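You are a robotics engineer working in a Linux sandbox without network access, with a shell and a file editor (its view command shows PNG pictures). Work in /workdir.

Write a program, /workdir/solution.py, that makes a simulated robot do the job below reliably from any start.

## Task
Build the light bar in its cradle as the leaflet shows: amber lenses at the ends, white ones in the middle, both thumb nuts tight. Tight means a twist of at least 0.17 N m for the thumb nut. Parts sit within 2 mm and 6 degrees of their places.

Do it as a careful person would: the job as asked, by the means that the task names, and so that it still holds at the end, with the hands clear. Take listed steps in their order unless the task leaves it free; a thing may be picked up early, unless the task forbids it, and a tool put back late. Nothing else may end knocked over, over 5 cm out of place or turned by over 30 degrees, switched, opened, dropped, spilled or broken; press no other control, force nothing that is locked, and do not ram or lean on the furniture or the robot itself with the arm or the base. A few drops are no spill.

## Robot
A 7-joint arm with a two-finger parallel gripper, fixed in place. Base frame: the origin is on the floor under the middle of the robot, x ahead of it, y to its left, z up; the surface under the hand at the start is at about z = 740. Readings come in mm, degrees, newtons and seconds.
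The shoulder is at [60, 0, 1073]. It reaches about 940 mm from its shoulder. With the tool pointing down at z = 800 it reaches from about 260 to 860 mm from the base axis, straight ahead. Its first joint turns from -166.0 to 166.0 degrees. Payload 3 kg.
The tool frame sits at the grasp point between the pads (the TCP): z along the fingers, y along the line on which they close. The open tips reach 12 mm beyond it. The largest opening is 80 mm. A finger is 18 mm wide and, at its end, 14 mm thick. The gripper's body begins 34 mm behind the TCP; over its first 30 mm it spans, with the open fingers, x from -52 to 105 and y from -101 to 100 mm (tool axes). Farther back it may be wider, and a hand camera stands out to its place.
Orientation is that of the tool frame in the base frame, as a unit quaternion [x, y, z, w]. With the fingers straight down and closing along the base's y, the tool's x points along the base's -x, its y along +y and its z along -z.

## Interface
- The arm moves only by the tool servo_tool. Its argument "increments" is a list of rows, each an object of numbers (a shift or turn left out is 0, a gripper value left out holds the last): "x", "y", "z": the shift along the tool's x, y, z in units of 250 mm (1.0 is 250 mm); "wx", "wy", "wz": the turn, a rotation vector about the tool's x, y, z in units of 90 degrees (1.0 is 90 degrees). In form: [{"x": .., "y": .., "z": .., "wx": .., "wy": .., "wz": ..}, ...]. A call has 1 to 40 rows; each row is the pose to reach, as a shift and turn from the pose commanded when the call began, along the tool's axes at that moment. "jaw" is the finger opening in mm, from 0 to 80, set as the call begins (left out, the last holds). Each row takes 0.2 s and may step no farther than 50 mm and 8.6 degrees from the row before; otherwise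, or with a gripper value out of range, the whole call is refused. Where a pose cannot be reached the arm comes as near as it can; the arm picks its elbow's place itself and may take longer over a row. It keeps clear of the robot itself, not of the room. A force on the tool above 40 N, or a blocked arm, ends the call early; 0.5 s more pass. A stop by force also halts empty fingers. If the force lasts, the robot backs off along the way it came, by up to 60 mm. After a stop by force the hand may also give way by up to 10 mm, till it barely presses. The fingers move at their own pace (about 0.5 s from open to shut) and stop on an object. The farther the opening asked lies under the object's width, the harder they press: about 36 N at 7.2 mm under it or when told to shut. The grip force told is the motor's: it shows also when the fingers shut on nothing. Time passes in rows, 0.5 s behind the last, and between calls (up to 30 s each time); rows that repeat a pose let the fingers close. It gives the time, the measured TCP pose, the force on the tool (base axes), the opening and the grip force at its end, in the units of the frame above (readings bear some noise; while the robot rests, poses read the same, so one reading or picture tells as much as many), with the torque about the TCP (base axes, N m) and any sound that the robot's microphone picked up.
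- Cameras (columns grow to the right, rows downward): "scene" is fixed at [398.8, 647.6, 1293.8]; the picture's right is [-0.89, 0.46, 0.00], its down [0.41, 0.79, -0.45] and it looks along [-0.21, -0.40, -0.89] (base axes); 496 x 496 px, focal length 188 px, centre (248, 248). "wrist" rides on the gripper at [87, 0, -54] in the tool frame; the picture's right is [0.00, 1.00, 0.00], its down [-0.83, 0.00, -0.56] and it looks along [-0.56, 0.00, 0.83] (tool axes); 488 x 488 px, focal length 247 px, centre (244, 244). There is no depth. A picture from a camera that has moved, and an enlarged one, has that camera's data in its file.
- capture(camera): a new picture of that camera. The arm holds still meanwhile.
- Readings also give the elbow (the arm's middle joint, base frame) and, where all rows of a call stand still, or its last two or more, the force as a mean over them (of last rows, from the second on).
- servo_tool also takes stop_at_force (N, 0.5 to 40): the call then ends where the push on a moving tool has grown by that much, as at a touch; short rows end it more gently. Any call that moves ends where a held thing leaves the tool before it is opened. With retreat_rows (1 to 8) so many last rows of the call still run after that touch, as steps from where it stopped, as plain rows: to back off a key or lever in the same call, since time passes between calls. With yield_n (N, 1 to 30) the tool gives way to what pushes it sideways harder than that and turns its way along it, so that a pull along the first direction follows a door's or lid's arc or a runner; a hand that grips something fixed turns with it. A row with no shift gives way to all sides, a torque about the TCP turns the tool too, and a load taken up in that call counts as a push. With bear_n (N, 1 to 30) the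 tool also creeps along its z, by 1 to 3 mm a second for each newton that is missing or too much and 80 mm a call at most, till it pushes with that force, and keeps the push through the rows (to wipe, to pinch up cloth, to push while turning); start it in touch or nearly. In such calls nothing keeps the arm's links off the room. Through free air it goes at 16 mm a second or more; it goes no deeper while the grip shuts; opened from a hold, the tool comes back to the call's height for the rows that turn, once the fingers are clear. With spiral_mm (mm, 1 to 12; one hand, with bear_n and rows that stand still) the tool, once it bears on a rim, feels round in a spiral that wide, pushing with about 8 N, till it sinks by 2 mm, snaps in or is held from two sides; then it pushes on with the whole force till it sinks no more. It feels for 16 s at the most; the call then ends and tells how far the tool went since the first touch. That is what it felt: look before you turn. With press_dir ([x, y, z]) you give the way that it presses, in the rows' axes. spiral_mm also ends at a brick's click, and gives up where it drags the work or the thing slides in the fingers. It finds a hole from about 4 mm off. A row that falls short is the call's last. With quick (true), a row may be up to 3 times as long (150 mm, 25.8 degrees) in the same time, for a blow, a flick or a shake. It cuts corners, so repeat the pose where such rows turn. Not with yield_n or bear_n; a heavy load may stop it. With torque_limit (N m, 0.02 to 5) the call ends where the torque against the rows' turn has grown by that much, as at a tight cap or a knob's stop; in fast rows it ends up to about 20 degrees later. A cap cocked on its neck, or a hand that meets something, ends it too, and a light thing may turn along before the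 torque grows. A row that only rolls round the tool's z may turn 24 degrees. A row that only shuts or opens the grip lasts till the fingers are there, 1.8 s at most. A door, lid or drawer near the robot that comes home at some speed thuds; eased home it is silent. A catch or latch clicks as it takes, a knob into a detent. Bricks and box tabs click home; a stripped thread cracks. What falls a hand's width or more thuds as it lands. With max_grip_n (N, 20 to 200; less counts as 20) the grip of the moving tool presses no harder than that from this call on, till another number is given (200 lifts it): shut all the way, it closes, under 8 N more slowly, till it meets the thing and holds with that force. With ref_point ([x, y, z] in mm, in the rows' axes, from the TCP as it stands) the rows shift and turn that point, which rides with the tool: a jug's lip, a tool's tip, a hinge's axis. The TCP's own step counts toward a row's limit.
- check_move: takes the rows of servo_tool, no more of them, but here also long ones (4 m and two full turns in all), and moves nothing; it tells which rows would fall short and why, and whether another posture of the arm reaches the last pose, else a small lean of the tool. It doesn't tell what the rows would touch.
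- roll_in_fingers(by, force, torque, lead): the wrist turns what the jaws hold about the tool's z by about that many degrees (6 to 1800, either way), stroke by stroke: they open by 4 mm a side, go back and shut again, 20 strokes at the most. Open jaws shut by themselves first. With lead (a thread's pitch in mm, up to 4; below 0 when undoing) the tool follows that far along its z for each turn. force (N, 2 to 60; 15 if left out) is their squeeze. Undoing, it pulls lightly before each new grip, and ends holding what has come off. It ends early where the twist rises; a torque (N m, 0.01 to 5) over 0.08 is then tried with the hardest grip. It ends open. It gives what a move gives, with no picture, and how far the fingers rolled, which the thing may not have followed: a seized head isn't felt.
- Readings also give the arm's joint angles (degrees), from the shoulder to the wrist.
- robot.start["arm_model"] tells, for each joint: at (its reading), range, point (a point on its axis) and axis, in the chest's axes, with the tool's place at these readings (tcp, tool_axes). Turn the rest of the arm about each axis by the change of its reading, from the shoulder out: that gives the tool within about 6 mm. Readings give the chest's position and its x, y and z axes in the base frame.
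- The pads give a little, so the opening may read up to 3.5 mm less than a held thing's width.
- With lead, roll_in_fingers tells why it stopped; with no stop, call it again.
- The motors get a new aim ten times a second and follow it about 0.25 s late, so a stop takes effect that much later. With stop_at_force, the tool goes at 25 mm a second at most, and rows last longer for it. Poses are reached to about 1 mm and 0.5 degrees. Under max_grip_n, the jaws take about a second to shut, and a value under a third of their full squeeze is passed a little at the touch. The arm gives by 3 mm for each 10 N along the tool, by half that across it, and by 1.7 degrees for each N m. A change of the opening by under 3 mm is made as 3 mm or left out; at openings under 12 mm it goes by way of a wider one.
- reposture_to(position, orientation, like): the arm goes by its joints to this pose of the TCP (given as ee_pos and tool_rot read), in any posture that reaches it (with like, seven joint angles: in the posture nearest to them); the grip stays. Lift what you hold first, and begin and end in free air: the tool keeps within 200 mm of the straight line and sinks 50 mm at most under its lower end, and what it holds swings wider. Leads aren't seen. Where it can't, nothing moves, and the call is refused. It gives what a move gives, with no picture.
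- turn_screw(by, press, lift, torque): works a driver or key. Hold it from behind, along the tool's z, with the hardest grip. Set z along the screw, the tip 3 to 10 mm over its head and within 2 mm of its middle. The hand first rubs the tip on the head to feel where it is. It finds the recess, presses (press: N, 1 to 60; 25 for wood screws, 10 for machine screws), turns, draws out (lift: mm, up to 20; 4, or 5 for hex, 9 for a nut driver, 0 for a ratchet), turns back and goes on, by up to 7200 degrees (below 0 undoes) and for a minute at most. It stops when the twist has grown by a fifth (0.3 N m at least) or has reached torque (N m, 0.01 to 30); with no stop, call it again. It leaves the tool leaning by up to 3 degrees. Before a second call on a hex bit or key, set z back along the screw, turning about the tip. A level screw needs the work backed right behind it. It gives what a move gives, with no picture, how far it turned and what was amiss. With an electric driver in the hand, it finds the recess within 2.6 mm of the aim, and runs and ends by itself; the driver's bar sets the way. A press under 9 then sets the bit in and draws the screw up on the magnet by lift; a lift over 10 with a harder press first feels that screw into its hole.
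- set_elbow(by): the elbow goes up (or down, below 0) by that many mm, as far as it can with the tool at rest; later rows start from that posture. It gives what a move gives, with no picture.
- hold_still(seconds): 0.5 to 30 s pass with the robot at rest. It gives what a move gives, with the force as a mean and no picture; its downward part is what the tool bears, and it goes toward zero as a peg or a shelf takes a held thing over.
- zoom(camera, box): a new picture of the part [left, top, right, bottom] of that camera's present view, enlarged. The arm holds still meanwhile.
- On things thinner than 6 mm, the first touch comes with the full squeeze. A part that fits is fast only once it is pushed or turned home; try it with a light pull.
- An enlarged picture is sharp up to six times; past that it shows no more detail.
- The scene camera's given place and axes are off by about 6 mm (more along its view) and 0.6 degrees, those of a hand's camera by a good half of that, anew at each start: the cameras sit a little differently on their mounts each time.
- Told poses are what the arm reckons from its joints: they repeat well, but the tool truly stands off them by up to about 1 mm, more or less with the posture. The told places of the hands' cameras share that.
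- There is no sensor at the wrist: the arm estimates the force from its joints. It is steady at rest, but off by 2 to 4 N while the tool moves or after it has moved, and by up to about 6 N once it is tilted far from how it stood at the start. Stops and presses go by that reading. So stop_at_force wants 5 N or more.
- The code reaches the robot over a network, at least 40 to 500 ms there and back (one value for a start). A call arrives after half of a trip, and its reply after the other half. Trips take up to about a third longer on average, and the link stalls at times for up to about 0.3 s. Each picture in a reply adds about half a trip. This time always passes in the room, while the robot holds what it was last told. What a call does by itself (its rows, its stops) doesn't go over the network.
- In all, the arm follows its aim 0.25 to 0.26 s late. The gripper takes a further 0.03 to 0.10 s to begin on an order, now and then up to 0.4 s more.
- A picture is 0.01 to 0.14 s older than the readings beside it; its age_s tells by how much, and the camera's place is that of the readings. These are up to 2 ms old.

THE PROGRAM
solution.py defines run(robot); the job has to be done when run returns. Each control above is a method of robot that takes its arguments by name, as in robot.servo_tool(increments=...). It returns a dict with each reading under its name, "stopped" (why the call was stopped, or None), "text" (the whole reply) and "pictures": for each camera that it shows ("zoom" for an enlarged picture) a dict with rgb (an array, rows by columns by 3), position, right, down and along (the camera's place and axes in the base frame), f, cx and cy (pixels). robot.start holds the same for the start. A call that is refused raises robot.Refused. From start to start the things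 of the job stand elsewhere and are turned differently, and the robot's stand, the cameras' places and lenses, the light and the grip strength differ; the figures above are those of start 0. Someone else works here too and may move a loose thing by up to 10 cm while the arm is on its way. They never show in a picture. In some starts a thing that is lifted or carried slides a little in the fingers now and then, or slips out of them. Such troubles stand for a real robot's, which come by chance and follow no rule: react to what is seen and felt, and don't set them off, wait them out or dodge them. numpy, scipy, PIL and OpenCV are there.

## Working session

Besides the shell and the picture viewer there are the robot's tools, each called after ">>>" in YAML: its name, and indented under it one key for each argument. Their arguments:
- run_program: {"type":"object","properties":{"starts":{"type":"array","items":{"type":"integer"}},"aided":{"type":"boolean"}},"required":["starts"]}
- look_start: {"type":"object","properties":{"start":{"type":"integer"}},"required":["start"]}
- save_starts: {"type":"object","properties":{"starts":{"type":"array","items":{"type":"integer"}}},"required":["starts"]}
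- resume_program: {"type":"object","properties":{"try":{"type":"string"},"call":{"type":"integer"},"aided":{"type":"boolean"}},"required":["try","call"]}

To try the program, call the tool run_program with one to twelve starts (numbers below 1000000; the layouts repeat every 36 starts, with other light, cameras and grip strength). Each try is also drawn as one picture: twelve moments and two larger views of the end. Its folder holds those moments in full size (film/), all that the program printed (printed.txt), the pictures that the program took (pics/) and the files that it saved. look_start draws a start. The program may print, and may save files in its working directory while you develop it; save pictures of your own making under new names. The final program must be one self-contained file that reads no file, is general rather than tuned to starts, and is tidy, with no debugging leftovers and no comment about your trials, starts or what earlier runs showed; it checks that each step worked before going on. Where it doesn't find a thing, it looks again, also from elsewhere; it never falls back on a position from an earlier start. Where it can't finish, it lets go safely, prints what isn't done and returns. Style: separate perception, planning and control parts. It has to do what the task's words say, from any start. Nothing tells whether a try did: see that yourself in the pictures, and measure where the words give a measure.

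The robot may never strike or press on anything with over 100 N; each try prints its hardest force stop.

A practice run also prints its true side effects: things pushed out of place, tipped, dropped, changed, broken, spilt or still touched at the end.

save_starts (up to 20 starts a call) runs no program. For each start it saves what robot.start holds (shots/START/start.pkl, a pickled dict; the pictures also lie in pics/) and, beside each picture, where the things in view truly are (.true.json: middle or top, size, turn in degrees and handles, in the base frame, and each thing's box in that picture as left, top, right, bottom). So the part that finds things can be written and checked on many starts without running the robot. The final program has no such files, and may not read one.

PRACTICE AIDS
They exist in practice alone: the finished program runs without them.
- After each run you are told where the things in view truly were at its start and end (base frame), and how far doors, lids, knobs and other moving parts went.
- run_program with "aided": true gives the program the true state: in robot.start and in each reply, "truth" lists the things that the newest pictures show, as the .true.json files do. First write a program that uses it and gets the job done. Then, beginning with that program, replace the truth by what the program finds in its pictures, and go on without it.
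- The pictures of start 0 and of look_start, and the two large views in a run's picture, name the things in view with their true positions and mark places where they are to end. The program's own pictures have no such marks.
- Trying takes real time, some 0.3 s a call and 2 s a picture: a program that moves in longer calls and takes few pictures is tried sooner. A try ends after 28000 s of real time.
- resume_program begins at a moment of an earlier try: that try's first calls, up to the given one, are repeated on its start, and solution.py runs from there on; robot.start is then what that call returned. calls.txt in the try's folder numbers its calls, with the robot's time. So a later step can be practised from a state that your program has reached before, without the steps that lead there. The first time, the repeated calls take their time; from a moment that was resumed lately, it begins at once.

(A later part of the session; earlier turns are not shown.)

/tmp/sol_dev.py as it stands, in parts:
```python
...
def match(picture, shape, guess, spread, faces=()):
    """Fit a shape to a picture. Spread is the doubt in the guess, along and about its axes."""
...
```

>>> run_program:
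  starts: [0,1,4,9,11,16,17,21,25,27,30,35]
  aided: true

```text
start 0: the program ran to its end; ended at 908 s after 554 calls; force stops 0; side effects: none; picture: runs/016_start0/film.png
truly, at the start (base frame, mm): finned heat sink middle [213.0, 392.0, 776.0], turned -39.0 degrees; driver block middle [608.0, 154.0, 753.0], turned -63.0 degrees; square led module middle [158.0, 674.0, 747.0], turned 142.0 degrees; square reflector middle [-10.0, 623.0, 748.0], turned 84.0 degrees; amber lens middle [455.0, 143.0, 746.0], turned -39.0 degrees; square led module middle [95.0, 592.0, 747.0], turned 55.0 degrees; square reflector middle [88.0, 722.0, 748.0], turned 125.0 degrees; white lens middle [531.0, 63.0, 746.0], turned 96.0 degrees; square led module middle [250.0, 795.0, 747.0], turned 16.0 degrees; square reflector middle [47.0, 671.0, 748.0], turned 118.0 degrees; white lens middle [508.0, 197.0, 746.0], turned -77.0 degrees; square led module middle [60.0, 523.0, 747.0], turned -152.0 degrees; square reflector middle [103.0, 838.0, 748.0], turned -53.0 degrees; amber lens middle [710.0, 275.0, 746.0], turned 18.0 degrees; window cover middle [358.0, 585.0, 759.0], turned 133.0 degrees; end block middle [514.0, 423.0, 758.0], turned 106.0 degrees
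truly, at the end (base frame, mm): finned heat sink middle [327.0, 469.0, 782.0], turned -45.0 degrees; driver block middle [327.0, 469.0, 783.0], turned -45.0 degrees; square led module middle [258.0, 538.0, 777.0], turned -45.0 degrees; square reflector middle [258.0, 538.0, 788.0], turned -135.0 degrees; amber lens middle [395.0, 400.0, 798.0], turned -45.0 degrees; square led module middle [359.0, 437.0, 777.0], turned 135.0 degrees; square reflector middle [359.0, 437.0, 788.0], turned -45.0 degrees; white lens middle [359.0, 437.0, 798.0], turned -45.0 degrees; square led module middle [396.0, 400.0, 777.0], turned -45.0 degrees; square reflector middle [295.0, 501.0, 788.0], turned 45.0 degrees; white lens middle [295.0, 501.0, 798.0], turned -45.0 degrees; square led module middle [295.0, 501.0, 777.0], turned 135.0 degrees; square reflector middle [396.0, 401.0, 788.0], turned 45.0 degrees; amber lens middle [258.0, 538.0, 798.0], turned -46.0 degrees; window cover middle [358.0, 585.0, 759.0], turned 133.0 degrees; end block middle [424.0, 372.0, 788.0], turned -45.0 degrees
amber lens at -97 mm: the fingers did not close on the part
window cover: no window cover can be got at
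window cover: no window cover can be got at
window cover: no window cover can be got at
window cover: no window cover can be got at
window cover: no window cover can be got at
window cover: no window cover can be got at
window cover: no window cover can be got at
window cover: no window cover can be got at
window cover: no window cover can be got at
window cover: no window cover can be got at
Stopped: the window cover could not be fitted. Not done: window cover, thumb nut at -137 mm, thumb nut at +137 mm.

start 1: the program crashed; ended at 306 s after 155 calls; force stops 0; side effects: wl cup0 is still touched; picture: runs/016_start1/film.png
truly, at the start (base frame, mm): finned heat sink middle [233.0, 385.0, 776.0], turned -32.0 degrees; driver block middle [401.0, 247.0, 753.0], turned 26.0 degrees; square led module middle [57.0, 550.0, 747.0], turned 43.0 degrees; square reflector middle [227.0, 839.0, 748.0], turned -91.0 degrees; amber lens middle [544.0, 201.0, 746.0], turned -151.0 degrees; square led module middle [160.0, 646.0, 747.0], turned -59.0 degrees; square reflector middle [50.0, 644.0, 748.0], turned 82.0 degrees; white lens middle [486.0, 157.0, 746.0], turned 48.0 degrees; square led module middle [-8.0, 587.0, 747.0], turned -71.0 degrees; square reflector middle [-19.0, 698.0, 748.0], turned -87.0 degrees; white lens middle [559.0, 118.0, 746.0], turned 40.0 degrees; square led module middle [99.0, 770.0, 747.0], turned 180.0 degrees; square reflector middle [237.0, 702.0, 748.0], turned -127.0 degrees; amber lens middle [639.0, 239.0, 746.0], turned 148.0 degrees; window cover middle [431.0, 564.0, 759.0], turned -48.0 degrees; end block middle [356.0, 531.0, 758.0], turned -122.0 degrees
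truly, at the end (base frame, mm): finned heat sink middle [327.0, 468.0, 782.0], turned -45.0 degrees; driver block middle [327.0, 469.0, 783.0], turned -45.0 degrees; square led module middle [358.0, 436.0, 777.0], turned 135.0 degrees; square reflector middle [394.0, 400.0, 842.0], turned -45.0 degrees; square led module middle [395.0, 400.0, 777.0], turned -45.0 degrees; square reflector middle [358.0, 436.0, 788.0], turned -135.0 degrees; white lens middle [486.0, 157.0, 746.0], turned 48.0 degrees; square led module middle [295.0, 500.0, 777.0], turned -45.0 degrees; square reflector middle [258.0, 538.0, 788.0], turned 45.0 degrees; white lens middle [559.0, 118.0, 746.0], turned 40.0 degrees; square led module middle [258.0, 538.0, 777.0], turned -45.0 degrees; square reflector middle [295.0, 500.0, 788.0], turned -135.0 degrees; window cover middle [431.0, 564.0, 759.0], turned -48.0 degrees; end block middle [356.0, 531.0, 758.0], turned -122.0 degrees; leaflet middle [535.0, 687.0, 873.0], turned -42.0 degrees
reflector at +97 mm: there is no room to set the part down
Stopped: there is no room to set the part down. Not done: reflector at +97 mm, amber lens at -97 mm, white lens at -45 mm, white lens at +45 mm, amber lens at +97 mm, end block at -137 mm, end block at +137 mm, window cover, thumb nut at -137 mm, thumb nut at +137 mm.
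Traceback (most recent call last):
  File "solution.py", line 1622, in run
    _run(Proxy(robot)); note('== end real',round(_time.time()-T0))
    ~~~~^^^^^^^^^^^^^^
  File "solution.py", line 1588, in run
    builder.withdraw()
    ~~~~~~~~~~~~~~~~^^
  File "solution.py", line 1575, in withdraw
    self.park()
    ~~~~~~~~~^^
  File "solution.py", line 1494, in park
    raise Trouble("there is no room to set the part down")
<run_path>.Trouble: there is no room to set the part down

start 4: the program ran to its end; ended at 510 s after 268 calls; force stops 0; side effects: none; picture: runs/016_start4/film.png
truly, at the start (base frame, mm): finned heat sink middle [261.0, 311.0, 776.0], turned -38.0 degrees; driver block middle [381.0, 165.0, 753.0], turned -47.0 degrees; square led module middle [82.0, 436.0, 747.0], turned -38.0 degrees; square reflector middle [29.0, 491.0, 748.0], turned -108.0 degrees; amber lens middle [589.0, 123.0, 746.0], turned -48.0 degrees; square led module middle [-24.0, 607.0, 747.0], turned -37.0 degrees; square reflector middle [101.0, 641.0, 748.0], turned 91.0 degrees; white lens middle [488.0, 154.0, 746.0], turned 139.0 degrees; square led module middle [319.0, 793.0, 747.0], turned 143.0 degrees; square reflector middle [229.0, 713.0, 748.0], turned -172.0 degrees; white lens middle [660.0, 230.0, 746.0], turned -113.0 degrees; square led module middle [189.0, 592.0, 747.0], turned 38.0 degrees; square reflector middle [116.0, 522.0, 748.0], turned -178.0 degrees; amber lens middle [763.0, 351.0, 746.0], turned 13.0 degrees; window cover middle [402.0, 532.0, 759.0], turned 124.0 degrees; end block middle [551.0, 385.0, 758.0], turned 63.0 degrees
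truly, at the end (base frame, mm): finned heat sink middle [362.0, 362.0, 782.0], turned -45.0 degrees; amber lens middle [294.0, 431.0, 798.0], turned 135.0 degrees; white lens middle [331.0, 395.0, 798.0], turned 135.0 degrees; white lens middle [395.0, 331.0, 798.0], turned 136.0 degrees; amber lens middle [431.0, 295.0, 798.0], turned -136.0 degrees; window cover middle [362.0, 363.0, 790.0], turned -45.0 degrees; thumb nut middle [459.0, 266.0, 820.0], turned -37.0 degrees; thumb nut middle [265.0, 459.0, 820.0], turned -101.0 degrees; leaflet middle [578.0, 622.0, 873.0], turned -42.0 degrees
The light bar is built and both thumb nuts are tight.

start 9: the program ran to its end; ended at 493 s after 268 calls; force stops 0; side effects: none; picture: runs/016_start9/film.png
truly, at the start (base frame, mm): finned heat sink middle [290.0, -157.0, 776.0], turned -130.0 degrees; driver block middle [54.0, -359.0, 753.0], turned -155.0 degrees; square led module middle [445.0, -32.0, 747.0], turned -164.0 degrees; square reflector middle [620.0, -76.0, 748.0], turned -123.0 degrees; amber lens middle [152.0, -461.0, 746.0], turned -112.0 degrees; square led module middle [591.0, 84.0, 747.0], turned 10.0 degrees; square reflector middle [652.0, -148.0, 748.0], turned 172.0 degrees; white lens middle [65.0, -483.0, 746.0], turned 73.0 degrees; square led module middle [520.0, 27.0, 747.0], turned -29.0 degrees; square reflector middle [745.0, 3.0, 748.0], turned 144.0 degrees; white lens middle [233.0, -571.0, 746.0], turned -177.0 degrees; square led module middle [439.0, -125.0, 747.0], turned -131.0 degrees; square reflector middle [738.0, -220.0, 748.0], turned 38.0 degrees; amber lens middle [220.0, -682.0, 746.0], turned 90.0 degrees; window cover middle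 [461.0, -335.0, 759.0], turned -132.0 degrees; end block middle [248.0, -432.0, 758.0], turned -68.0 degrees
truly, at the end (base frame, mm): finned heat sink middle [398.0, -256.0, 782.0], turned -135.0 degrees; amber lens middle [329.0, -324.0, 798.0], turned -45.0 degrees; white lens middle [367.0, -288.0, 798.0], turned 45.0 degrees; window cover middle [398.0, -256.0, 790.0], turned -135.0 degrees; end block middle [301.0, -353.0, 788.0], turned -135.0 degrees; thumb nut middle [301.0, -353.0, 820.0], turned 59.0 degrees; leaflet middle [601.0, -470.0, 873.0], turned -134.0 degrees
LED module at +45 mm: the part slipped out of the fingers
The light bar is built and both thumb nuts are tight.

start 11: the program ran to its end; ended at 545 s after 261 calls; force stops 0; side effects: none; picture: runs/016_start11/film.png
truly, at the start (base frame, mm): finned heat sink middle [388.0, 117.0, 776.0], turned 90.0 degrees; driver block middle [287.0, -100.0, 753.0], turned -136.0 degrees; square led module middle [418.0, 595.0, 747.0], turned -159.0 degrees; square reflector middle [293.0, 88.0, 748.0], turned 86.0 degrees; amber lens middle [427.0, -192.0, 746.0], turned 54.0 degrees; square led module middle [485.0, 478.0, 747.0], turned 134.0 degrees; square reflector middle [626.0, 447.0, 748.0], turned -68.0 degrees; white lens middle [320.0, -221.0, 746.0], turned -87.0 degrees; square led module middle [388.0, 425.0, 747.0], turned 1.0 degrees; square reflector middle [374.0, 344.0, 748.0], turned -68.0 degrees; white lens middle [545.0, -286.0, 746.0], turned 146.0 degrees; square led module middle [640.0, 546.0, 747.0], turned 122.0 degrees; square reflector middle [303.0, 355.0, 748.0], turned -7.0 degrees; amber lens middle [701.0, -146.0,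 746.0], turned 96.0 degrees; window cover middle [604.0, 189.0, 759.0], turned -75.0 degrees; end block middle [503.0, -164.0, 758.0], turned -165.0 degrees
truly, at the end (base frame, mm): finned heat sink middle [462.0, 151.0, 782.0], turned 90.0 degrees; amber lens middle [462.0, 248.0, 798.0], turned -90.0 degrees; white lens middle [463.0, 196.0, 798.0], turned -90.0 degrees; white lens middle [463.0, 106.0, 798.0], turned 0.0 degrees; amber lens middle [462.0, 54.0, 798.0], turned -90.0 degrees; window cover middle [463.0, 151.0, 790.0], turned -90.0 degrees; end block middle [463.0, 288.0, 788.0], turned -90.0 degrees; thumb nut middle [462.0, 14.0, 820.0], turned 126.0 degrees; thumb nut middle [462.0, 288.0, 820.0], turned -150.0 degrees; leaflet middle [803.0, 144.0, 873.0], turned -95.0 degrees
The light bar is built and both thumb nuts are tight.

start 16: the program ran to its end; ended at 671 s after 295 calls; force stops 0; side effects: none; picture: runs/016_start16/film.png
truly, at the start (base frame, mm): finned heat sink middle [457.0, -47.0, 776.0], turned 94.0 degrees; driver block middle [477.0, -294.0, 753.0], turned -63.0 degrees; square led module middle [550.0, 301.0, 747.0], turned -117.0 degrees; square reflector middle [518.0, 517.0, 748.0], turned 66.0 degrees; amber lens middle [604.0, -352.0, 746.0], turned -155.0 degrees; square led module middle [429.0, 199.0, 747.0], turned -48.0 degrees; square reflector middle [401.0, 481.0, 748.0], turned 172.0 degrees; white lens middle [415.0, -384.0, 746.0], turned -93.0 degrees; square led module middle [442.0, 334.0, 747.0], turned -134.0 degrees; square reflector middle [640.0, 320.0, 748.0], turned -7.0 degrees; white lens middle [577.0, -232.0, 746.0], turned -47.0 degrees; square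 led module middle [509.0, 397.0, 747.0], turned -170.0 degrees; square reflector middle [762.0, 388.0, 748.0], turned -68.0 degrees; amber lens middle [655.0, -278.0, 746.0], turned 37.0 degrees; window cover middle [695.0, 106.0, 759.0], turned -76.0 degrees; end block middle [866.0, -236.0, 758.0], turned -82.0 degrees
truly, at the end (base frame, mm): finned heat sink middle [562.0, 50.0, 782.0], turned 90.0 degrees; amber lens middle [562.0, -46.0, 798.0], turned -90.0 degrees; white lens middle [563.0, 96.0, 798.0], turned -90.0 degrees; white lens middle [562.0, 6.0, 798.0], turned 180.0 degrees; window cover middle [563.0, 51.0, 790.0], turned -90.0 degrees; end block middle [563.0, -86.0, 788.0], turned 90.0 degrees; thumb nut middle [562.0, -87.0, 820.0], turned -125.0 degrees; leaflet middle [887.0, 52.0, 873.0], turned -94.0 degrees
reflector at -97 mm: the part slipped out of the fingers
The light bar is built and both thumb nuts are tight.

start 17: the program ran to its end; ended at 1057 s after 604 calls; force stops 0; side effects: none; picture: runs/016_start17/film.png
truly, at the start (base frame, mm): finned heat sink middle [324.0, 268.0, 776.0], turned -39.0 degrees; driver block middle [415.0, 289.0, 753.0], turned 43.0 degrees; square led module middle [286.0, 641.0, 747.0], turned -172.0 degrees; square reflector middle [105.0, 460.0, 748.0], turned -51.0 degrees; amber lens middle [660.0, 9.0, 746.0], turned 77.0 degrees; square led module middle [168.0, 550.0, 747.0], turned -158.0 degrees; square reflector middle [52.0, 658.0, 748.0], turned -135.0 degrees; white lens middle [491.0, 81.0, 746.0], turned 19.0 degrees; square led module middle [398.0, 744.0, 747.0], turned 60.0 degrees; square reflector middle [166.0, 666.0, 748.0], turned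 111.0 degrees; white lens middle [727.0, 232.0, 746.0], turned -26.0 degrees; square led module middle [195.0, 428.0, 747.0], turned -73.0 degrees; square reflector middle [316.0, 802.0, 748.0], turned -55.0 degrees; amber lens middle [790.0, 115.0, 746.0], turned -166.0 degrees; window cover middle [506.0, 483.0, 759.0], turned -54.0 degrees; end block middle [638.0, 201.0, 758.0], turned 131.0 degrees
truly, at the end (base frame, mm): finned heat sink middle [433.0, 362.0, 782.0], turned -45.0 degrees; driver block middle [433.0, 362.0, 783.0], turned -45.0 degrees; square reflector middle [465.0, 330.0, 788.0], turned 135.0 degrees; amber lens middle [660.0, 9.0, 746.0], turned 77.0 degrees; square reflector middle [402.0, 395.0, 788.0], turned -135.0 degrees; white lens middle [402.0, 395.0, 798.0], turned 45.0 degrees; square led module middle [502.0, 293.0, 777.0], turned -45.0 degrees; white lens middle [464.0, 330.0, 798.0], turned -135.0 degrees; square reflector middle [502.0, 293.0, 788.0], turned 45.0 degrees; amber lens middle [364.0, 430.0, 798.0], turned 45.0 degrees; window cover middle [506.0, 483.0, 759.0], turned -54.0 degrees; end block middle [638.0, 201.0, 758.0], turned 131.0 degrees; end block middle [610.0, 103.0, 758.0], turned 55.0 degrees; thumb nut middle [642.0, 304.0, 746.0], turned 77.0 degrees; thumb nut middle [776.0, 347.0, 746.0], turned 39.0 degrees
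white lens at +45 mm: the part does not sit in its place
white lens at +45 mm: no white lens is to be found
white lens at +45 mm: no white lens is to be found
white lens at +45 mm: no white lens is to be found
white lens at +45 mm: no white lens is to be found
white lens at +45 mm: no white lens is to be found
white lens at +45 mm: no white lens is to be found
white lens at +45 mm: no white lens is to be found
white lens at +45 mm: no white lens is to be found
white lens at +45 mm: no white lens is to be found
Stopped: the white lens at +45 mm could not be fitted. Not done: white lens at +45 mm, amber lens at +97 mm, end block at -137 mm, end block at +137 mm, window cover, thumb nut at -137 mm, thumb nut at +137 mm.

start 21: the program ran to its end; ended at 581 s after 328 calls; force stops 0; side effects: none; picture: runs/016_start21/film.png
truly, at the start (base frame, mm): finned heat sink middle [373.0, 92.0, 776.0], turned 89.0 degrees; driver block middle [320.0, -324.0, 753.0], turned 154.0 degrees; square led module middle [503.0, 309.0, 747.0], turned 120.0 degrees; square reflector middle [302.0, 276.0, 748.0], turned 89.0 degrees; amber lens middle [550.0, -409.0, 746.0], turned -85.0 degrees; square led module middle [269.0, 5.0, 747.0], turned 179.0 degrees; square reflector middle [494.0, 383.0, 748.0], turned -89.0 degrees; white lens middle [321.0, -413.0, 746.0], turned -13.0 degrees; square led module middle [356.0, 373.0, 747.0], turned -167.0 degrees; square reflector middle [565.0, 225.0, 748.0], turned -11.0 degrees; white lens middle [366.0, -213.0, 746.0], turned -69.0 degrees; square led module middle [666.0, 333.0, 747.0], turned -69.0 degrees; square reflector middle [470.0, 223.0, 748.0], turned 116.0 degrees; amber lens middle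 [556.0, -240.0, 746.0], turned 148.0 degrees; window cover middle [637.0, -16.0, 759.0], turned 94.0 degrees; end block middle [349.0, -121.0, 758.0], turned 152.0 degrees
truly, at the end (base frame, mm): finned heat sink middle [462.0, 0.0, 782.0], turned 90.0 degrees; driver block middle [463.0, 1.0, 783.0], turned 90.0 degrees; square led module middle [463.0, 98.0, 777.0], turned -90.0 degrees; square reflector middle [302.0, 276.0, 748.0], turned 89.0 degrees; amber lens middle [550.0, -409.0, 746.0], turned -85.0 degrees; square led module middle [553.0, -72.0, 747.0], turned 180.0 degrees; square reflector middle [494.0, 383.0, 748.0], turned -89.0 degrees; white lens middle [321.0, -413.0, 746.0], turned -13.0 degrees; square led module middle [463.0, -45.0, 777.0], turned -90.0 degrees; square reflector middle [565.0, 225.0, 748.0], turned -11.0 degrees; white lens middle [366.0, -213.0, 746.0], turned -69.0 degrees; square led module middle [463.0, 46.0, 777.0], turned -90.0 degrees; square reflector middle [470.0, 223.0, 748.0], turned 116.0 degrees; amber lens middle [556.0, -240.0, 746.0], turned 148.0 degrees; window cover middle [637.0, -16.0, 759.0], turned 94.0 degrees; end block middle [349.0, -121.0, 758.0], turned 152.0 degrees
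LED module at +45 mm: the part does not sit in its place
Stopped: the LED module at +45 mm could not be fitted. Not done: LED module at +45 mm, LED module at +97 mm, reflector at -97 mm, reflector at -45 mm, reflector at +45 mm, reflector at +97 mm, amber lens at -97 mm, white lens at -45 mm, white lens at +45 mm, amber lens at +97 mm, end block at -137 mm, end block at +137 mm, window cover, thumb nut at -137 mm, thumb nut at +137 mm.

start 25: the program ran to its end; ended at 552 s after 267 calls; force stops 0; side effects: none; picture: runs/016_start25/film.png
truly, at the start (base frame, mm): finned heat sink middle [341.0, 63.0, 776.0], turned -99.0 degrees; driver block middle [413.0, -143.0, 753.0], turned -168.0 degrees; square led module middle [276.0, 260.0, 747.0], turned 169.0 degrees; square reflector middle [387.0, 494.0, 748.0], turned -165.0 degrees; amber lens middle [449.0, -266.0, 746.0], turned -53.0 degrees; square led module middle [678.0, 373.0, 747.0], turned 162.0 degrees; square reflector middle [334.0, 407.0, 748.0], turned -159.0 degrees; white lens middle [301.0, -192.0, 746.0], turned -43.0 degrees; square led module middle [455.0, 337.0, 747.0], turned 33.0 degrees; square reflector middle [594.0, 473.0, 748.0], turned -159.0 degrees; white lens middle [583.0, -319.0, 746.0], turned -91.0 degrees; square led module middle [587.0, 363.0, 747.0], turned 173.0 degrees; square reflector middle [338.0, 329.0, 748.0], turned -90.0 degrees; amber lens middle [521.0, -142.0, 746.0], turned -98.0 degrees; window cover middle [571.0, 174.0, 759.0], turned -91.0 degrees; end block middle [730.0, -173.0, 758.0], turned -156.0 degrees
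truly, at the end (base frame, mm): finned heat sink middle [462.0, 100.0, 782.0], turned -90.0 degrees; amber lens middle [463.0, 3.0, 798.0], turned 0.0 degrees; white lens middle [463.0, 55.0, 798.0], turned -180.0 degrees; white lens middle [463.0, 145.0, 798.0], turned -90.0 degrees; amber lens middle [463.0, 197.0, 798.0], turned 90.0 degrees; window cover middle [463.0, 100.0, 790.0], turned 90.0 degrees; end block middle [463.0, 238.0, 788.0], turned -90.0 degrees; thumb nut middle [462.0, -37.0, 820.0], turned 52.0 degrees; thumb nut middle [462.0, 237.0, 820.0], turned 44.0 degrees; leaflet middle [751.0, 93.0, 873.0], turned -89.0 degrees
The light bar is built and both thumb nuts are tight.

start 27: the program ran to its end; ended at 581 s after 264 calls; force stops 0; side effects: none; picture: runs/016_start27/film.png
truly, at the start (base frame, mm): finned heat sink middle [299.0, -159.0, 776.0], turned -141.0 degrees; driver block middle [117.0, -602.0, 753.0], turned 143.0 degrees; square led module middle [447.0, 4.0, 747.0], turned -171.0 degrees; square reflector middle [513.0, 97.0, 748.0], turned 117.0 degrees; amber lens middle [99.0, -401.0, 746.0], turned 41.0 degrees; square led module middle [595.0, -231.0, 747.0], turned 125.0 degrees; square reflector middle [616.0, -101.0, 748.0], turned -57.0 degrees; white lens middle [48.0, -472.0, 746.0], turned 141.0 degrees; square led module middle [553.0, -43.0, 747.0], turned 7.0 degrees; square reflector middle [648.0, -45.0, 748.0], turned 47.0 degrees; white lens middle [307.0, -545.0, 746.0], turned -140.0 degrees; square led module middle [724.0, -17.0, 747.0], turned 1.0 degrees; square reflector middle [667.0, -167.0, 748.0], turned 49.0 degrees; amber lens middle [190.0, -629.0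, 746.0], turned 11.0 degrees; window cover middle [439.0, -347.0, 759.0], turned -139.0 degrees; end block middle [257.0, -312.0, 758.0], turned -29.0 degrees
truly, at the end (base frame, mm): finned heat sink middle [397.0, -257.0, 782.0], turned 45.0 degrees; white lens middle [366.0, -289.0, 798.0], turned 45.0 degrees; white lens middle [429.0, -224.0, 798.0], turned -135.0 degrees; amber lens middle [329.0, -325.0, 798.0], turned 45.0 degrees; window cover middle [397.0, -257.0, 790.0], turned -135.0 degrees; end block middle [300.0, -354.0, 788.0], turned -135.0 degrees; thumb nut middle [301.0, -353.0, 820.0], turned 64.0 degrees; leaflet middle [590.0, -452.0, 873.0], turned -138.0 degrees
The light bar is built and both thumb nuts are tight.

start 30: the program ran to its end; ended at 516 s after 265 calls; force stops 0; side effects: none; picture: runs/016_start30/film.png
truly, at the start (base frame, mm): finned heat sink middle [318.0, 278.0, 776.0], turned -37.0 degrees; driver block middle [545.0, 282.0, 753.0], turned 138.0 degrees; square led module middle [126.0, 537.0, 747.0], turned 129.0 degrees; square reflector middle [263.0, 703.0, 748.0], turned 29.0 degrees; amber lens middle [628.0, 139.0, 746.0], turned 146.0 degrees; square led module middle [197.0, 652.0, 747.0], turned -76.0 degrees; square reflector middle [52.0, 799.0, 748.0], turned -53.0 degrees; white lens middle [496.0, 62.0, 746.0], turned -40.0 degrees; square led module middle [4.0, 586.0, 747.0], turned -8.0 degrees; square reflector middle [160.0, 403.0, 748.0], turned -33.0 degrees; white lens middle [697.0, 316.0, 746.0], turned -20.0 degrees; square led module middle [115.0, 624.0, 747.0], turned 124.0 degrees; square reflector middle [333.0, 818.0, 748.0], turned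 31.0 degrees; amber lens middle [738.0, 229.0, 746.0], turned 144.0 degrees; window cover middle [392.0, 538.0, 759.0], turned -46.0 degrees; end block middle [582.0, 85.0, 758.0], turned -96.0 degrees
truly, at the end (base frame, mm): finned heat sink middle [362.0, 433.0, 782.0], turned -45.0 degrees; amber lens middle [431.0, 365.0, 798.0], turned 45.0 degrees; white lens middle [330.0, 466.0, 798.0], turned -46.0 degrees; white lens middle [394.0, 403.0, 798.0], turned -135.0 degrees; amber lens middle [293.0, 503.0, 798.0], turned -45.0 degrees; window cover middle [362.0, 433.0, 790.0], turned 135.0 degrees; thumb nut middle [459.0, 336.0, 820.0], turned -52.0 degrees; thumb nut middle [265.0, 530.0, 820.0], turned -144.0 degrees; leaflet middle [592.0, 633.0, 873.0], turned -35.0 degrees
The light bar is built and both thumb nuts are tight.

start 35: the program ran to its end; ended at 533 s after 267 calls; force stops 0; side effects: none; picture: runs/016_start35/film.png
truly, at the start (base frame, mm): finned heat sink middle [96.0, 407.0, 776.0], turned -48.0 degrees; driver block middle [615.0, 180.0, 753.0], turned 49.0 degrees; square led module middle [-78.0, 801.0, 747.0], turned 52.0 degrees; square reflector middle [63.0, 580.0, 748.0], turned 42.0 degrees; amber lens middle [430.0, 255.0, 746.0], turned -149.0 degrees; square led module middle [-13.0, 631.0, 747.0], turned -53.0 degrees; square reflector middle [57.0, 669.0, 748.0], turned -4.0 degrees; white lens middle [372.0, 194.0, 746.0], turned -125.0 degrees; square led module middle [219.0, 657.0, 747.0], turned -147.0 degrees; square reflector middle [9.0, 807.0, 748.0], turned -23.0 degrees; white lens middle [557.0, 260.0, 746.0], turned -54.0 degrees; square led module middle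 [178.0, 841.0, 747.0], turned -87.0 degrees; square reflector middle [181.0, 720.0, 748.0], turned 115.0 degrees; amber lens middle [654.0, 335.0, 746.0], turned -33.0 degrees; window cover middle [398.0, 453.0, 759.0], turned 123.0 degrees; end block middle [515.0, 184.0, 758.0], turned 136.0 degrees
truly, at the end (base frame, mm): finned heat sink middle [256.0, 468.0, 782.0], turned 135.0 degrees; amber lens middle [188.0, 537.0, 798.0], turned 45.0 degrees; white lens middle [224.0, 500.0, 798.0], turned -45.0 degrees; white lens middle [288.0, 436.0, 798.0], turned 135.0 degrees; amber lens middle [326.0, 400.0, 798.0], turned -45.0 degrees; window cover middle [257.0, 469.0, 790.0], turned 135.0 degrees; thumb nut middle [353.0, 371.0, 820.0], turned -13.0 degrees; thumb nut middle [160.0, 565.0, 820.0], turned -104.0 degrees; leaflet middle [448.0, 687.0, 873.0], turned -46.0 degrees
The light bar is built and both thumb nuts are tight.
```

```bash
cd /workdir/runs; for d in 016_*; do echo $d $(grep 'end real' $d/log.txt); grep '!!' $d/log.txt | grep -v 'can be got at\|to be found' | cut -c1-170 | head -12; done
```

```text
016_start0 [554 p311] == end real 1740
[88 p38] !! park [142.55 637.71 739.93]
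[174 p69] !! trouble the fingers did not close on the part
[241 p93] !! park [545.7  404.54 739.68]
[254 p97] !! not in
016_start1
[155 p63] !! trouble there is no room to set the part down
016_start11 [261 p100] == end real 1057
[204 p80] !! not in
016_start16 [295 p111] == end real 1260
[100 p42] !! stop [-141.44  -13.13   28.77    0.19   -0.28   45.69] ['ee_pos: [573.8, 288.7, 818.5]', 'force: [-2.0, 0.2, -0.9]', 'torque: [0.0, -0.13, 0.12]', 'gripper_w
[100 p42] !! trouble the part slipped out of the fingers
[228 p87] !! park [ 712.12 -249.42  739.84]
[250 p95] !! not in
016_start17 [604 p371] == end real 1787
[87 p38] !! park [361.39 644.43 739.56]
[183 p71] !! trouble the part does not sit in its place
016_start21 [328 p134] == end real 1294
[83 p37] !! trouble the part does not sit in its place
[106 p47] !! not in
[110 p49] !! not in
[114 p51] !! not in
[118 p53] !! not in
[118 p53] !! park [551.51 -74.47 739.88]
[131 p57] !! not in
[135 p59] !! not in
[139 p61] !! not in
[143 p63] !! not in
[143 p63] !! park [551.51 -74.47 739.88]
[157 p67] !! not in
016_start25 [267 p98] == end real 1141
[76 p34] !! park [532.19 400.83 739.71]
[210 p80] !! park [ 614.48 -173.84  740.47]
016_start27 [264 p99] == end real 1124
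[89 p38] !! park [ 736.96 -100.13  739.81]
[256 p96] !! not in
016_start30 [265 p97] == end real 1047
[140 p55] !! park [230.48 691.27 740.46]
016_start35 [267 p100] == end real 1106
[90 p38] !! park [-30.28 711.78 740.01]
016_start4 [268 p100] == end real 1030
[90 p38] !! park [244.72 635.11 740.63]
016_start9 [268 p100] == end real 1059
[77 p34] !! stop [ 259.47  -88.95   29.32   -0.44   -0.   -104.78] ['ee_pos: [485.8, -42.5, 807.5]', 'force: [-1.5, -0.6, -1.3]', 'torque: [-0.06, 0.04, -0.26]', 'gripper
[77 p34] !! trouble the part slipped out of the fingers
[99 p42] !! park [408.16 -90.5  740.13]
```

```bash
cd /workdir/runs; grep -B3 -A8 '!! stop' 016_start16/log.txt | cut -c1-420 | grep -v bench; echo; grep -B3 -A8 '!! stop' 016_start9/log.txt | cut -c1-160| grep -v bench; echo; grep -B12 -A1 'does not sit' 016_start21/log.txt | cut -c1-160; echo;  grep -B12 -A1 'does not sit' 016_start17/log.txt | cut -c1-160; echo; tail -12 016_start1/log.txt | cut -c1-160; echo; grep -B4 -A6 'did not close' 016_start0/log.txt | cut -c1-160; grep -A14 '== window' 016_start0/log.txt | cut -c1-160
```

```text
[97 p42] look [-0.11  0.27  0.03 -0.04  0.04  0.03] 0.7
[97 p42] grasp [517.78 517.36] 691 leans [-0.  0.] 56 7 True
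[99 p42]     shut [517.7, 518.3, 754.8] F [-3.0, 0.6, 0.9] w 41.4 25.8 
[100 p42] !! stop [-141.44  -13.13   28.77    0.19   -0.28   45.69] ['ee_pos: [573.8, 288.7, 818.5]', 'force: [-2.0, 0.2, -0.9]', 'torque: [0.0, -0.13, 0.12]', 'gripper_width: 31.9', 'finger_force: 0.1', 'stopped in row 12: the held thing left the tool; the commanded pose is now the measured one']
[100 p42] !! trouble the part slipped out of the fingers
[109 p46] look [ 0.3  -0.36  0.   -0.02 -0.01  0.07] 0.71
[109 p46] grasp [576.19 334.91] 615 leans [-0.  0.] 56 7 True
[111 p46]     shut [576.3, 334.8, 754.4] F [-1.4, 0.3, -0.1] w 41.4 25.9 
[113 p47] held [-0.02 -0.12 -0.09  0.03  0.06 -0.11] 0.86 44
[113 p47] bar [-0.25  0.61  6.24 -0.   -0.01  0.09] 0.86 18
[113 p47] base [0.39 0.07 0.11 0.   0.01 0.15] 0.85 46

[74 p34] look [ 0.53  0.23  0.43  0.02  0.03 -0.1 ] 0.91
[74 p34] grasp [591.38  83.03] 538 leans [-0.  0.] 54 7 True
[76 p34]     shut [592.0, 83.0, 754.6] F [-0.1, -1.3, 1.3] w 39.2 39.9 
[77 p34] !! stop [ 259.47  -88.95   29.32   -0.44   -0.   -104.78] ['ee_pos: [485.8, -42.5, 807.5]', 'force: [-1.5, -0.6, -1.3]', 'torque: [-0.06, 0.04, -0.26]'
[77 p34] !! trouble the part slipped out of the fingers
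[86 p38] look [ 0.6   0.15  0.47  0.01  0.05 -0.13] 0.92
[86 p38] grasp [519.38  -7.55] 459 leans [-0.  0.] 54 7 True
[88 p38]     shut [519.7, -7.9, 754.6] F [-1.2, -0.9, 0.8] w 39.2 40.4 
[90 p39] held [-0.54 -0.28  0.22 -0.14  0.04 -0.01] 0.86 35
[90 p39] bar [-0.1   0.44  6.25 -0.    0.   -0.01] 0.9 16
[91 p39]     in [365.6, -289.4, 784.6] F [-2.3, 1.2, 2.6] w 39.2 39.6 stopped in row 9: 

[69 p32] seated [ 0.18  0.26  0.37  0.2  -0.52 -0.29]
[71 p33] placed [ 0.26  0.33  0.29  0.05 -0.22  0.  ] 0.73 36
[71 p33] == LED module at +45 mm t 130.1 real 308
[74 p34] look [-0.32  0.53 -0.04  0.05  0.02  0.  ] 0.88
[74 p34] grasp [355.79 373.13] 476 leans [-0.  0.] 54 7 True
[76 p34]     shut [355.8, 373.1, 754.2] F [0.6, -0.5, 1.1] w 39.4 37.7 
[79 p35] held [-0.48 -0.09  0.43  0.03 -0.06  0.14] 0.84 35
[79 p35] bar [-0.7   0.45  6.19 -0.    0.01 -0.09] 0.84 20
[80 p35]     in [462.2, -44.7, 784.3] F [-0.3, -0.1, 1.9] w 39.4 38.1 stopped in row 9: 
[81 p36] held [-0.13 -0.01  0.2   0.03  0.59 -0.14] 0.81 15
[81 p36] seated [ 0.19  0.12  0.61 -0.08  0.61 -0.08]
[83 p37] placed [-0.73  0.09  1.38  0.05  0.75 -0.08] 0.85 40
[83 p37] !! trouble the part does not sit in its place
[89 p40] bench [('surroundings', 461.0, 0.0, 0.0), ('leaflet', 698.0, -39.0, 34.79), ('reflector', 493.0, 384.0, 0.8), ('reflector', 469.0, 224.0, 0.72), ('refl

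[172 p67] placed [ 0.13  1.16  0.04  0.38 -0.01  0.25] 0.86 64
[172 p67] == white lens at +45 mm t 405.8 real 790
[175 p68] look [-0.67 -0.86 -0.65 -0.    0.   -0.32] 0.81
[175 p68] grasp [726.67 232.04] 706 leans [-0.  0.] 56 7 True
[177 p68]     shut [726.5, 231.7, 756.6] F [-0.9, -1.2, 3.1] w 41.2 26.9 
[179 p69] held [-0.13 -0.07  0.14  0.04  0.14 -0.06] 0.64 52
[179 p69] bar [-0.03  0.39  6.23 -0.    0.    0.01] 0.89 12
[179 p69] base [-0.3   0.2   0.1  -0.   -0.01  0.09] 0.8 56
[180 p69]     in [465.4, 331.3, 808.9] F [-1.4, -0.7, 1.2] w 41.2 26.7 stopped in row 8: 
[181 p70] held [-0.01  0.01 -0.03  0.1   0.01  0.08] 0.6 52
[181 p70] seated [ 0.15  0.89  0.13 -0.    0.09 -0.1 ]
[183 p71] placed [-1.38 -1.27  1.93 -0.29  1.31  0.19] 0.76 64
[183 p71] !! trouble the part does not sit in its place
[189 p74] bench [('surroundings', 433.0, 362.0, 0.0), ('leaflet', 606.0, 526.0, 30.5), ('window cover', 505.0, 483.0, 0.56), ('end block', 609.0, 102.0, 0.5), (

[138 p56] seated [ 0.2   0.17 -0.46  0.3   0.29 -0.02]
[140 p57] placed [ 0.23  0.28  0.68  0.32  0.05 -0.18] 0.72 59
[140 p57] == reflector at +97 mm t 274.0 real 559
[143 p58] look [ 0.59 -0.21  0.37 -0.01 -0.    0.01] 0.16
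[148 p61] bench [('surroundings', 327.0, 469.0, 0.0), ('leaflet', 472.0, 614.0, 31.45), ('window cover', 431.0, 564.0, 0.44), ('amber lens', 544.0, 201.0, 0.67)
[151 p62] look [-0.42 -0.55 -0.76 -0.08  0.01 -0.08] 0.42
[151 p62] grasp [226.99 838.8 ] 855 leans [-20.   0.] 56 35 True
[153 p62]     shut [226.9, 836.6, 755.8] F [1.5, -0.4, 3.3] w 41.6 30.2 
[155 p63] held [  1.63   0.41  -3.52  -0.32 -14.1    1.08] 0.86 8
[155 p63] bar [ 0.34  0.35  5.97 -0.01  0.02 -0.01] 0.67 50
[155 p63] base [ 0.03 -0.18  0.09  0.    0.01 -0.21] 0.91 29
[155 p63] !! trouble there is no room to set the part down

[169 p68] == amber lens at -97 mm t 350.4 real 707
[172 p69] look [ 0.56 -0.59 -0.1   0.05 -0.02  0.43] 0.68
[172 p69] grasp [709.51 274.91] 705 leans [-0.  0.] 56 7 True
[174 p69]     shut [709.4, 274.8, 756.8] F [-0.5, -0.3, 1.3] w 32.0 0.0 
[174 p69] !! trouble the fingers did not close on the part
[180 p72] bench [('surroundings', 326.0, 468.0, 0.0), ('leaflet', 434.0, 593.0, 41.57), ('window cover', 358.0, 585.0, 0.41), ('end block', 453.0, 269.0, 0.62),
[183 p73] look [ 0.59 -0.13 -0.39  0.02  0.08 -0.14] 0.68
[183 p73] grasp [759.75 356.9 ] 786 leans [-0.  0.] 56 7 True
[185 p73]     shut [759.7, 356.9, 756.5] F [-0.6, 0.5, 1.3] w 41.1 33.2 
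[187 p74] held [ 0.15  0.02 -0.12 -0.12 -0.32  0.04] 0.69 52
[187 p74] bar [-0.47  0.31  6.19  0.   -0.01 -0.03] 0.69 14
[260 p100] == window cover t 541.4 real 1050
[263 p101] bar [-0.31  0.43  6.25  0.02  0.   -0.08] 0.5 72
[263 p101] placed [-0.71  0.61 -1.06  1.46 -2.14 -0.34] 0.57 61
[263 p101] placed [ 0.27  1.31  0.19  2.49 -0.85 -0.08] 0.83 50
[263 p101] placed [-0.13 -0.21  1.25  0.15  0.47 -0.26] 0.68 68
[263 p101] placed [-0.14  0.75  0.67  0.8   1.09  0.41] 0.66 67
[263 p101] placed [ 0.12 -0.44  1.28  0.16 -0.33  0.27] 0.67 68
[263 p101] placed [-0.21 -0.08  0.74  0.14 -0.46 -0.34] 0.66 68
[263 p101] placed [ 0.15  0.38  0.59 -0.03  0.41 -0.28] 0.65 27
[263 p101] placed [-0.25  0.37  0.71 -0.15 -0.27  0.27] 0.63 27
[267 p104] bench [('surroundings', 326.0, 468.0, 0.0), ('leaflet', 434.0, 593.0, 41.57), ('window cover', 358.0, 585.0, 0.41), ('thumb nut', 694.0, 434.0, 0.59)
[271 p107] bench [('surroundings', 326.0, 468.0, 0.0), ('leaflet', 434.0, 593.0, 41.57), ('window cover', 358.0, 585.0, 0.41), ('thumb nut', 694.0, 434.0, 0.59)
[275 p110] bench [('surroundings', 326.0, 468.0, 0.0), ('leaflet', 434.0, 593.0, 41.57), ('window cover', 358.0, 585.0, 0.41), ('thumb nut', 694.0, 434.0, 0.59)
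[279 p113] bench [('surroundings', 326.0, 468.0, 0.0), ('leaflet', 434.0, 593.0, 41.57), ('window cover', 358.0, 585.0, 0.41), ('thumb nut', 694.0, 434.0, 0.59)
[283 p116] bench [('surroundings', 326.0, 468.0, 0.0), ('leaflet', 434.0, 593.0, 41.57), ('window cover', 358.0, 585.0, 0.41), ('thumb nut', 694.0, 434.0, 0.59)
```

```bash
cd /workdir/dev; cat > st.py <<'EOF'
import sys,re,numpy as np,collections
np.set_printoptions(precision=1,suppress=True,linewidth=200,sign=' ')
D=collections.defaultdict(list)
for d in sys.argv[1:]:
    k=None; n=0
    for l in open(d+'/log.txt'):
        l=l.split('] ',1)[1]
        if l.startswith('=='): k=re.match(r'== (.*?) (at|t|real) ',l).group(1)[:8]; n=0
        m=re.match(r'(look|held|seated|placed|base) \[(.*?)\] ?(.*)',l)
        if m:
            t=m.group(1)
            if t=='held': n+=1; t+=str(min(n,3))
            if n<=2 or t=='placed': D[t,k].append(np.r_[np.fromstring(m.group(2),sep=' '),(list(map(float,m.group(3).split()))+[0,0])[:2]])
for (t,k),v in sorted(D.items()):
    v=np.array(v); print(f'{t:7}{k:9}{len(v):3} med',np.median(v[:,:6],0),'max',abs(v[:,:6]).max(0),'q',(100*np.r_[np.sort(v[:,6])[:3],np.median(v[:,6])]).astype(int),'n',int(v[:,7].min()))
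EOF
python3 st.py ../runs/016_*; for s in 0 11 16 27; do grep -B6 -A6 'not in' ../runs/016_start$s/log.txt | grep -v 'bar \[' | cut -c1-130; echo; done
```

```text
base   amber le  19 med [-0.1  0.3  0.1  0.   0.   0.1] max [ 1.   0.9  0.4  0.   0.   0.3] q [ 63  66  68  74] n 52
base   reflecto  44 med [-0.1  0.2  0.1  0.   0.   0. ] max [ 1.5  0.4  0.3  0.   0.   0.4] q [ 76  76  78  85] n 25
base   white le  20 med [-0.2  0.3  0.1  0.   0.   0.1] max [ 1.1  0.7  0.2  0.   0.   0.3] q [ 60  61  67  73] n 56
held1  LED modu  47 med [-0.  -0.1  0.1 -0.1  0.   0. ] max [ 0.9  1.9  2.8  2.3  1.6  3. ] q [ 19  72  72  82] n 30
held1  amber le  19 med [ 0.1  0.1  0.  -0.  -0.   0. ] max [ 0.6  0.5  0.5  0.8  0.5  0.5] q [ 62  62  64  70] n 52
held1  driver b  12 med [-0.1 -0.   0.   0.   0.1 -0. ] max [ 0.4  0.8  0.2  0.3  0.3  0.3] q [ 82  84  85  88] n 54
held1  end bloc  18 med [ 0.4 -0.1  0.3 -0.1 -0.3  0.2] max [  4.2   2.9   2.1   4.3   6.5  27.3] q [ 35  67  67  69] n 6
held1  heat sin  12 med [ 0.1 -0.  -0.3 -0.1 -0.2 -0. ] max [ 0.6  0.2  0.7  0.3  0.3  0.2] q [ 71  74  74  76] n 67
held1  reflecto  44 med [-0.  -0.   0.3 -0.   0.  -0. ] max [  1.6   0.6   3.5   0.5  14.1   1.1] q [ 71  72  73  80] n 8
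held1  thumb nu  16 med [-0.1 -0.   0.   0.  -0.   0.3] max [ 0.8  0.7  3.4  0.8  0.2  6. ] q [ 80  81  82  88] n 39
held1  white le  20 med [-0.1  0.   0.1  0.2  0.  -0.1] max [ 0.7  0.5  5.7  0.3  0.5  0.8] q [ 63  64  65  70] n 52
held1  window c   8 med [ 0.   0.   0.1  0.   0.  -0. ] max [ 0.8  0.5  0.4  0.5  0.1  0.3] q [ 82  83  84  85] n 39
held2  LED modu  47 med [-0.  -0.   0.1  0.  -0.  -0. ] max [ 0.6  0.4  3.7  0.6  0.9  0.8] q [ 71  73  73  86] n 11
held2  amber le  19 med [ 0.1  0.   0.   0.   0.  -0. ] max [ 0.2  0.   0.1  0.2  0.1  0.6] q [ 59  61  63  68] n 48
held2  driver b  12 med [-0.1  0.   0.   0.   0.   0. ] max [ 0.1  0.1  0.1  0.2  0.1  0.1] q [ 79  82  84  86] n 54
held2  end bloc  18 med [-0.3 -0.  -0.   0.   0.1 -0.2] max [ 1.2  0.8  0.7  1.4  8.3  2.9] q [ 49  50  50  60] n 21
held2  heat sin  12 med [-0.  0.  0. -0.  0.  0.] max [ 0.2  0.2  0.2  0.3  0.2  0.1] q [ 72  73  73  77] n 69
held2  reflecto  43 med [ 0.   0.   0.   0.1 -0.   0. ] max [ 0.5  0.2  0.4  0.5  0.2  0.2] q [ 70  72  73  82] n 38
held2  thumb nu  16 med [ 0.2  0.   0.1  0.1 -0.   0.3] max [ 0.8  0.2  0.8  0.5  0.3  5.9] q [ 76  76  80  85] n 39
held2  white le  20 med [-0.  -0.  -0.  -0.   0.1  0. ] max [ 0.3  0.   0.1  0.2  0.2  0.8] q [ 54  56  59  69] n 48
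held2  window c   8 med [-0.1  0.   0.   0.1  0.1  0. ] max [ 0.2  0.1  0.1  0.3  0.3  0. ] q [ 82  86  86  86] n 39
look   LED modu  60 med [ 0.   0.   0.4 -0.   0.  -0. ] max [  4.1   2.2   0.9   0.1   0.1  91.7] q [  0   0   5  89] n 0
look   amber le  20 med [ 0.  -0.3 -0.2 -0.  -0.  -0. ] max [ 2.5  3.3  0.4  0.1  0.1  0.6] q [ 63  64  65  70] n 0
look   driver b  12 med [-0.3 -0.   0.1 -0.  -0.  -0. ] max [ 1.7  1.1  0.3  0.1  0.2  0.5] q [ 82  88  88  89] n 0
look   end bloc  24 med [-0.5  0.1  0.3  0.  -0.  -0.2] max [ 2.6  2.5  0.9  0.2  0.2  1.7] q [  0  11  39  61] n 0
look   heat sin  12 med [-0.5 -0.2  0.5 -0.  -0.   0. ] max [ 2.5  1.   1.   0.2  0.2  0.3] q [ 69  78  78  79] n 0
look   reflecto  52 med [-0.1 -0.2  0.3  0.   0.   0. ] max [ 3.6  2.   1.1  0.1  0.2  2.5] q [  3  16  28  68] n 0
look   thumb nu  16 med [-0.  -0.3  0.3  0.  -0.   0. ] max [ 1.8  2.2  0.5  0.1  0.1  0. ] q [ 61  67  70  77] n 0
look   white le  20 med [-0.2 -0.2 -0.1  0.  -0.  -0. ] max [ 1.6  2.9  0.7  0.1  0.1  0.6] q [ 74  75  76  81] n 0
look   window c   8 med [-0.2  0.1  0.2  0.   0.  -0. ] max [ 0.7  0.9  1.4  0.   0.1  0.1] q [ 46  49  52  66] n 0
placed LED modu  47 med [-0.1  0.3  0.4  0.2  0.1  0. ] max [ 0.9  0.9  1.4  0.9  0.8  0.5] q [ 70  73  73  86] n 36
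placed amber le  19 med [-0.   0.2  0.   0.1 -0.   0. ] max [ 0.9  1.4  0.3  0.5  0.1  0.6] q [ 66  70  75  81] n 60
placed driver b  12 med [-0.1  0.4  0.1  0.2 -0.1  0. ] max [ 0.6  0.7  0.3  0.3  0.1  0.4] q [ 89  90  90  92] n 54
placed end bloc  18 med [-0.2  0.3  0.3 -0.1 -0.  -0.2] max [ 0.9  0.7  0.6  1.   0.8  1.2] q [ 62  63  65  71] n 25
placed heat sin  12 med [ 0.   0.3  0.2  0.2  0.1  0. ] max [ 0.5  0.7  0.5  0.9  0.1  0.1] q [ 86  87  87  88] n 130
placed reflecto  43 med [-0.2  0.4  0.3  0.1  0.1  0.1] max [ 1.2  1.   0.9  0.3  0.7  0.5] q [ 69  70  71  76] n 56
placed thumb nu  16 med [-0.1 -0.1  6.3  0.1 -0.1 -0.4] max [ 0.3  0.7  6.7  0.5  0.6  5.9] q [ 72  73  76  81] n 52
placed white le  20 med [-0.4  0.5  0.1  0.3  0.1 -0.1] max [ 1.4  1.3  1.9  0.7  1.3  1.2] q [ 73  73  75  80] n 60
placed window c  80 med [-0.1  0.2  0.4  0.1 -0.2 -0.1] max [ 2.7  1.4  1.8  2.5  3.1  0.8] q [ 54  55  56  74] n 26
seated LED modu  40 med [ 0.   0.1  0.3  0.1 -0.  -0.1] max [ 1.1  0.6  0.7  0.6  1.   0.9] q [ 0  0  0  0] n 0
seated amber le  19 med [-0.1  0.2  0.4 -0.   0.  -0.1] max [ 0.6  0.7  1.2  0.4  0.4  0.7] q [ 0  0  0  0] n 0
seated driver b  12 med [-0.1  0.2  0.   0.   0.1 -0.1] max [ 0.6  0.6  0.3  0.3  0.3  0.4] q [ 0  0  0  0] n 0
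seated end bloc  15 med [-0.2  0.2  0.3  0.1  0.1 -0.3] max [ 2.   1.2  1.   1.1  8.6  2.9] q [ 0  0  0  0] n 0
seated heat sin  12 med [-0.1 -0.2  0.1 -0.1 -0.1  0. ] max [ 0.6  0.6  0.5  0.5  0.4  0.1] q [ 0  0  0  0] n 0
seated reflecto  42 med [-0.2  0.3 -0.2  0.1  0.   0. ] max [ 0.9  0.9  1.5  0.5  0.3  0.5] q [ 0  0  0  0] n 0
seated thumb nu  15 med [ 0.1 -0.2  6.2  0.1 -0.1  0.3] max [ 1.   0.7  8.7  0.3  0.3  5.8] q [ 0  0  0  0] n 0
seated white le  20 med [-0.1  0.3  0.1  0.1  0.  -0.1] max [ 0.7  0.9  0.8  0.3  0.4  0.7] q [ 0  0  0  0] n 0
seated window c   8 med [-0.1  0.4  0.   0.2  0.  -0.1] max [ 0.5  0.8  0.2  0.4  0.1  0.2] q [ 0  0  0  0] n 0
[250 p95]     shut [545.8, 405.6, 766.1] F [-0.2, -0.3, 0.5] w 47.5 33.8 
[252 p96] held [-0.68  0.05  0.68 -0.05  0.36 -0.22] 0.69 34
[253 p96]     in [423.8, 372.0, 796.0] F [-0.1, -0.6, 2.2] w 47.5 34.3 stopped in row 11:
[254 p97] held [-1.63  0.03  2.   -0.42 -7.84 -0.54] 0.55 28
[254 p97] seated [-2.05  0.65  2.41 -0.31 -8.06 -0.63]
[254 p97] !! not in
[256 p98] held [ 1.31 -0.07 -2.2   0.32  7.85  0.46] 0.69 34
[257 p98]     in [424.0, 371.3, 795.9] F [-1.9, -2.0, 8.0] w 47.5 33.9 
[258 p99] held [ 0.15 -0.06 -0.03 -0.1  -0.13 -0.14] 0.51 25
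[258 p99] seated [-0.05  0.11  0.3  -0.21 -0.02  0.1 ]
[260 p100] placed [-0.43  0.54  0.57  0.38  0.49  0.76] 0.73 27

[200 p78]     shut [503.0, -163.9, 766.2] F [1.3, -1.3, 2.2] w 47.6 25.2 
[202 p79] held [ 0.67 -0.37 -0.19 -0.15 -0.35  0.16] 0.71 34
[203 p79]     in [462.0, 288.8, 796.5] F [-0.2, 0.5, 2.4] w 47.6 25.5 stopped in row 11:
[204 p80] held [-1.24  0.1   0.51  0.19  8.31 -0.42] 0.62 26
[204 p80] seated [-1.98  0.65  1.04  0.29  8.63 -0.28]
[204 p80] !! not in
[206 p81] held [ 1.28 -0.17 -0.35 -0.31 -8.35  0.44] 0.72 34
[207 p81]     in [462.1, 288.8, 796.5] F [1.6, -0.2, 3.2] w 47.6 25.4 stopped in row 21:
[208 p82] held [-0.01  0.52 -0.1   0.89 -5.74 -2.06] 0.57 25
[208 p82] seated [-0.11  0.93  0.41  0.8  -5.87 -2.11]
[210 p83] placed [-0.41  0.16  0.55 -0.14  0.06 -0.2 ] 0.77 27

[245 p93]     shut [711.9, -251.6, 766.2] F [-0.4, -0.9, 1.6] w 47.9 26.0 
[248 p94] held [-0.36 -0.54  0.15 -0.09  0.31 -0.2 ] 0.67 34
[249 p94]     in [562.2, -86.0, 796.5] F [-4.2, -0.7, 0.4] w 47.9 26.3 stopped in row 11:
[250 p95] held [-4.78  0.39  1.78  0.26  7.3   0.58] 0.51 25
[250 p95] seated [-5.21  0.43  2.21  0.35  7.57  0.32]
[250 p95] !! not in
[252 p96] held [ 4.91 -0.26 -1.12  0.06 -7.33  0.01] 0.67 34
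[253 p96]     in [562.8, -86.0, 796.3] F [-3.5, -0.7, 7.4] w 47.9 26.0 
[254 p97] held [ 0.31 -0.2  -0.14 -0.37 -0.22 -0.71] 0.57 25
[254 p97] seated [-0.05  0.11  0.11 -0.1  -0.14 -0.55]
[256 p98] placed [-0.23  0.35  0.02 -0.11 -0.11 -0.28] 0.71 25

[254 p95] held [ 0.39  0.25 -0.12 -0.01 -0.07  0.67] 0.81 46
[255 p95]     in [302.2, -351.2, 834.0] F [1.7, 0.0, 1.4] w 22.4 40.9 stopped in row 12:
[256 p96] held [ 0.65  0.47 -0.17  0.2  -0.03  1.06] 0.79 44
[256 p96] seated [0.47 1.15 8.96 0.2  0.04 1.14]
[256 p96] !! not in
[258 p97] held [-1.02 -0.67  0.26 -0.17  0.17  0.  ] 0.78 44
[259 p97]     in [301.5, -350.5, 830.9] F [0.9, -0.4, -0.3] w 22.4 40.4 stopped in row 17:
[260 p98] held [ 0.96  0.64 -0.35  0.3  -0.18 -0.  ] 0.8 44
[260 p98] seated [ 0.36  0.03  5.78  0.14 -0.04 -0.06]
[262 p99] placed [-0.22 -0.22  6.3  -0.1  -0.13 -0.  ] 0.81 53
```

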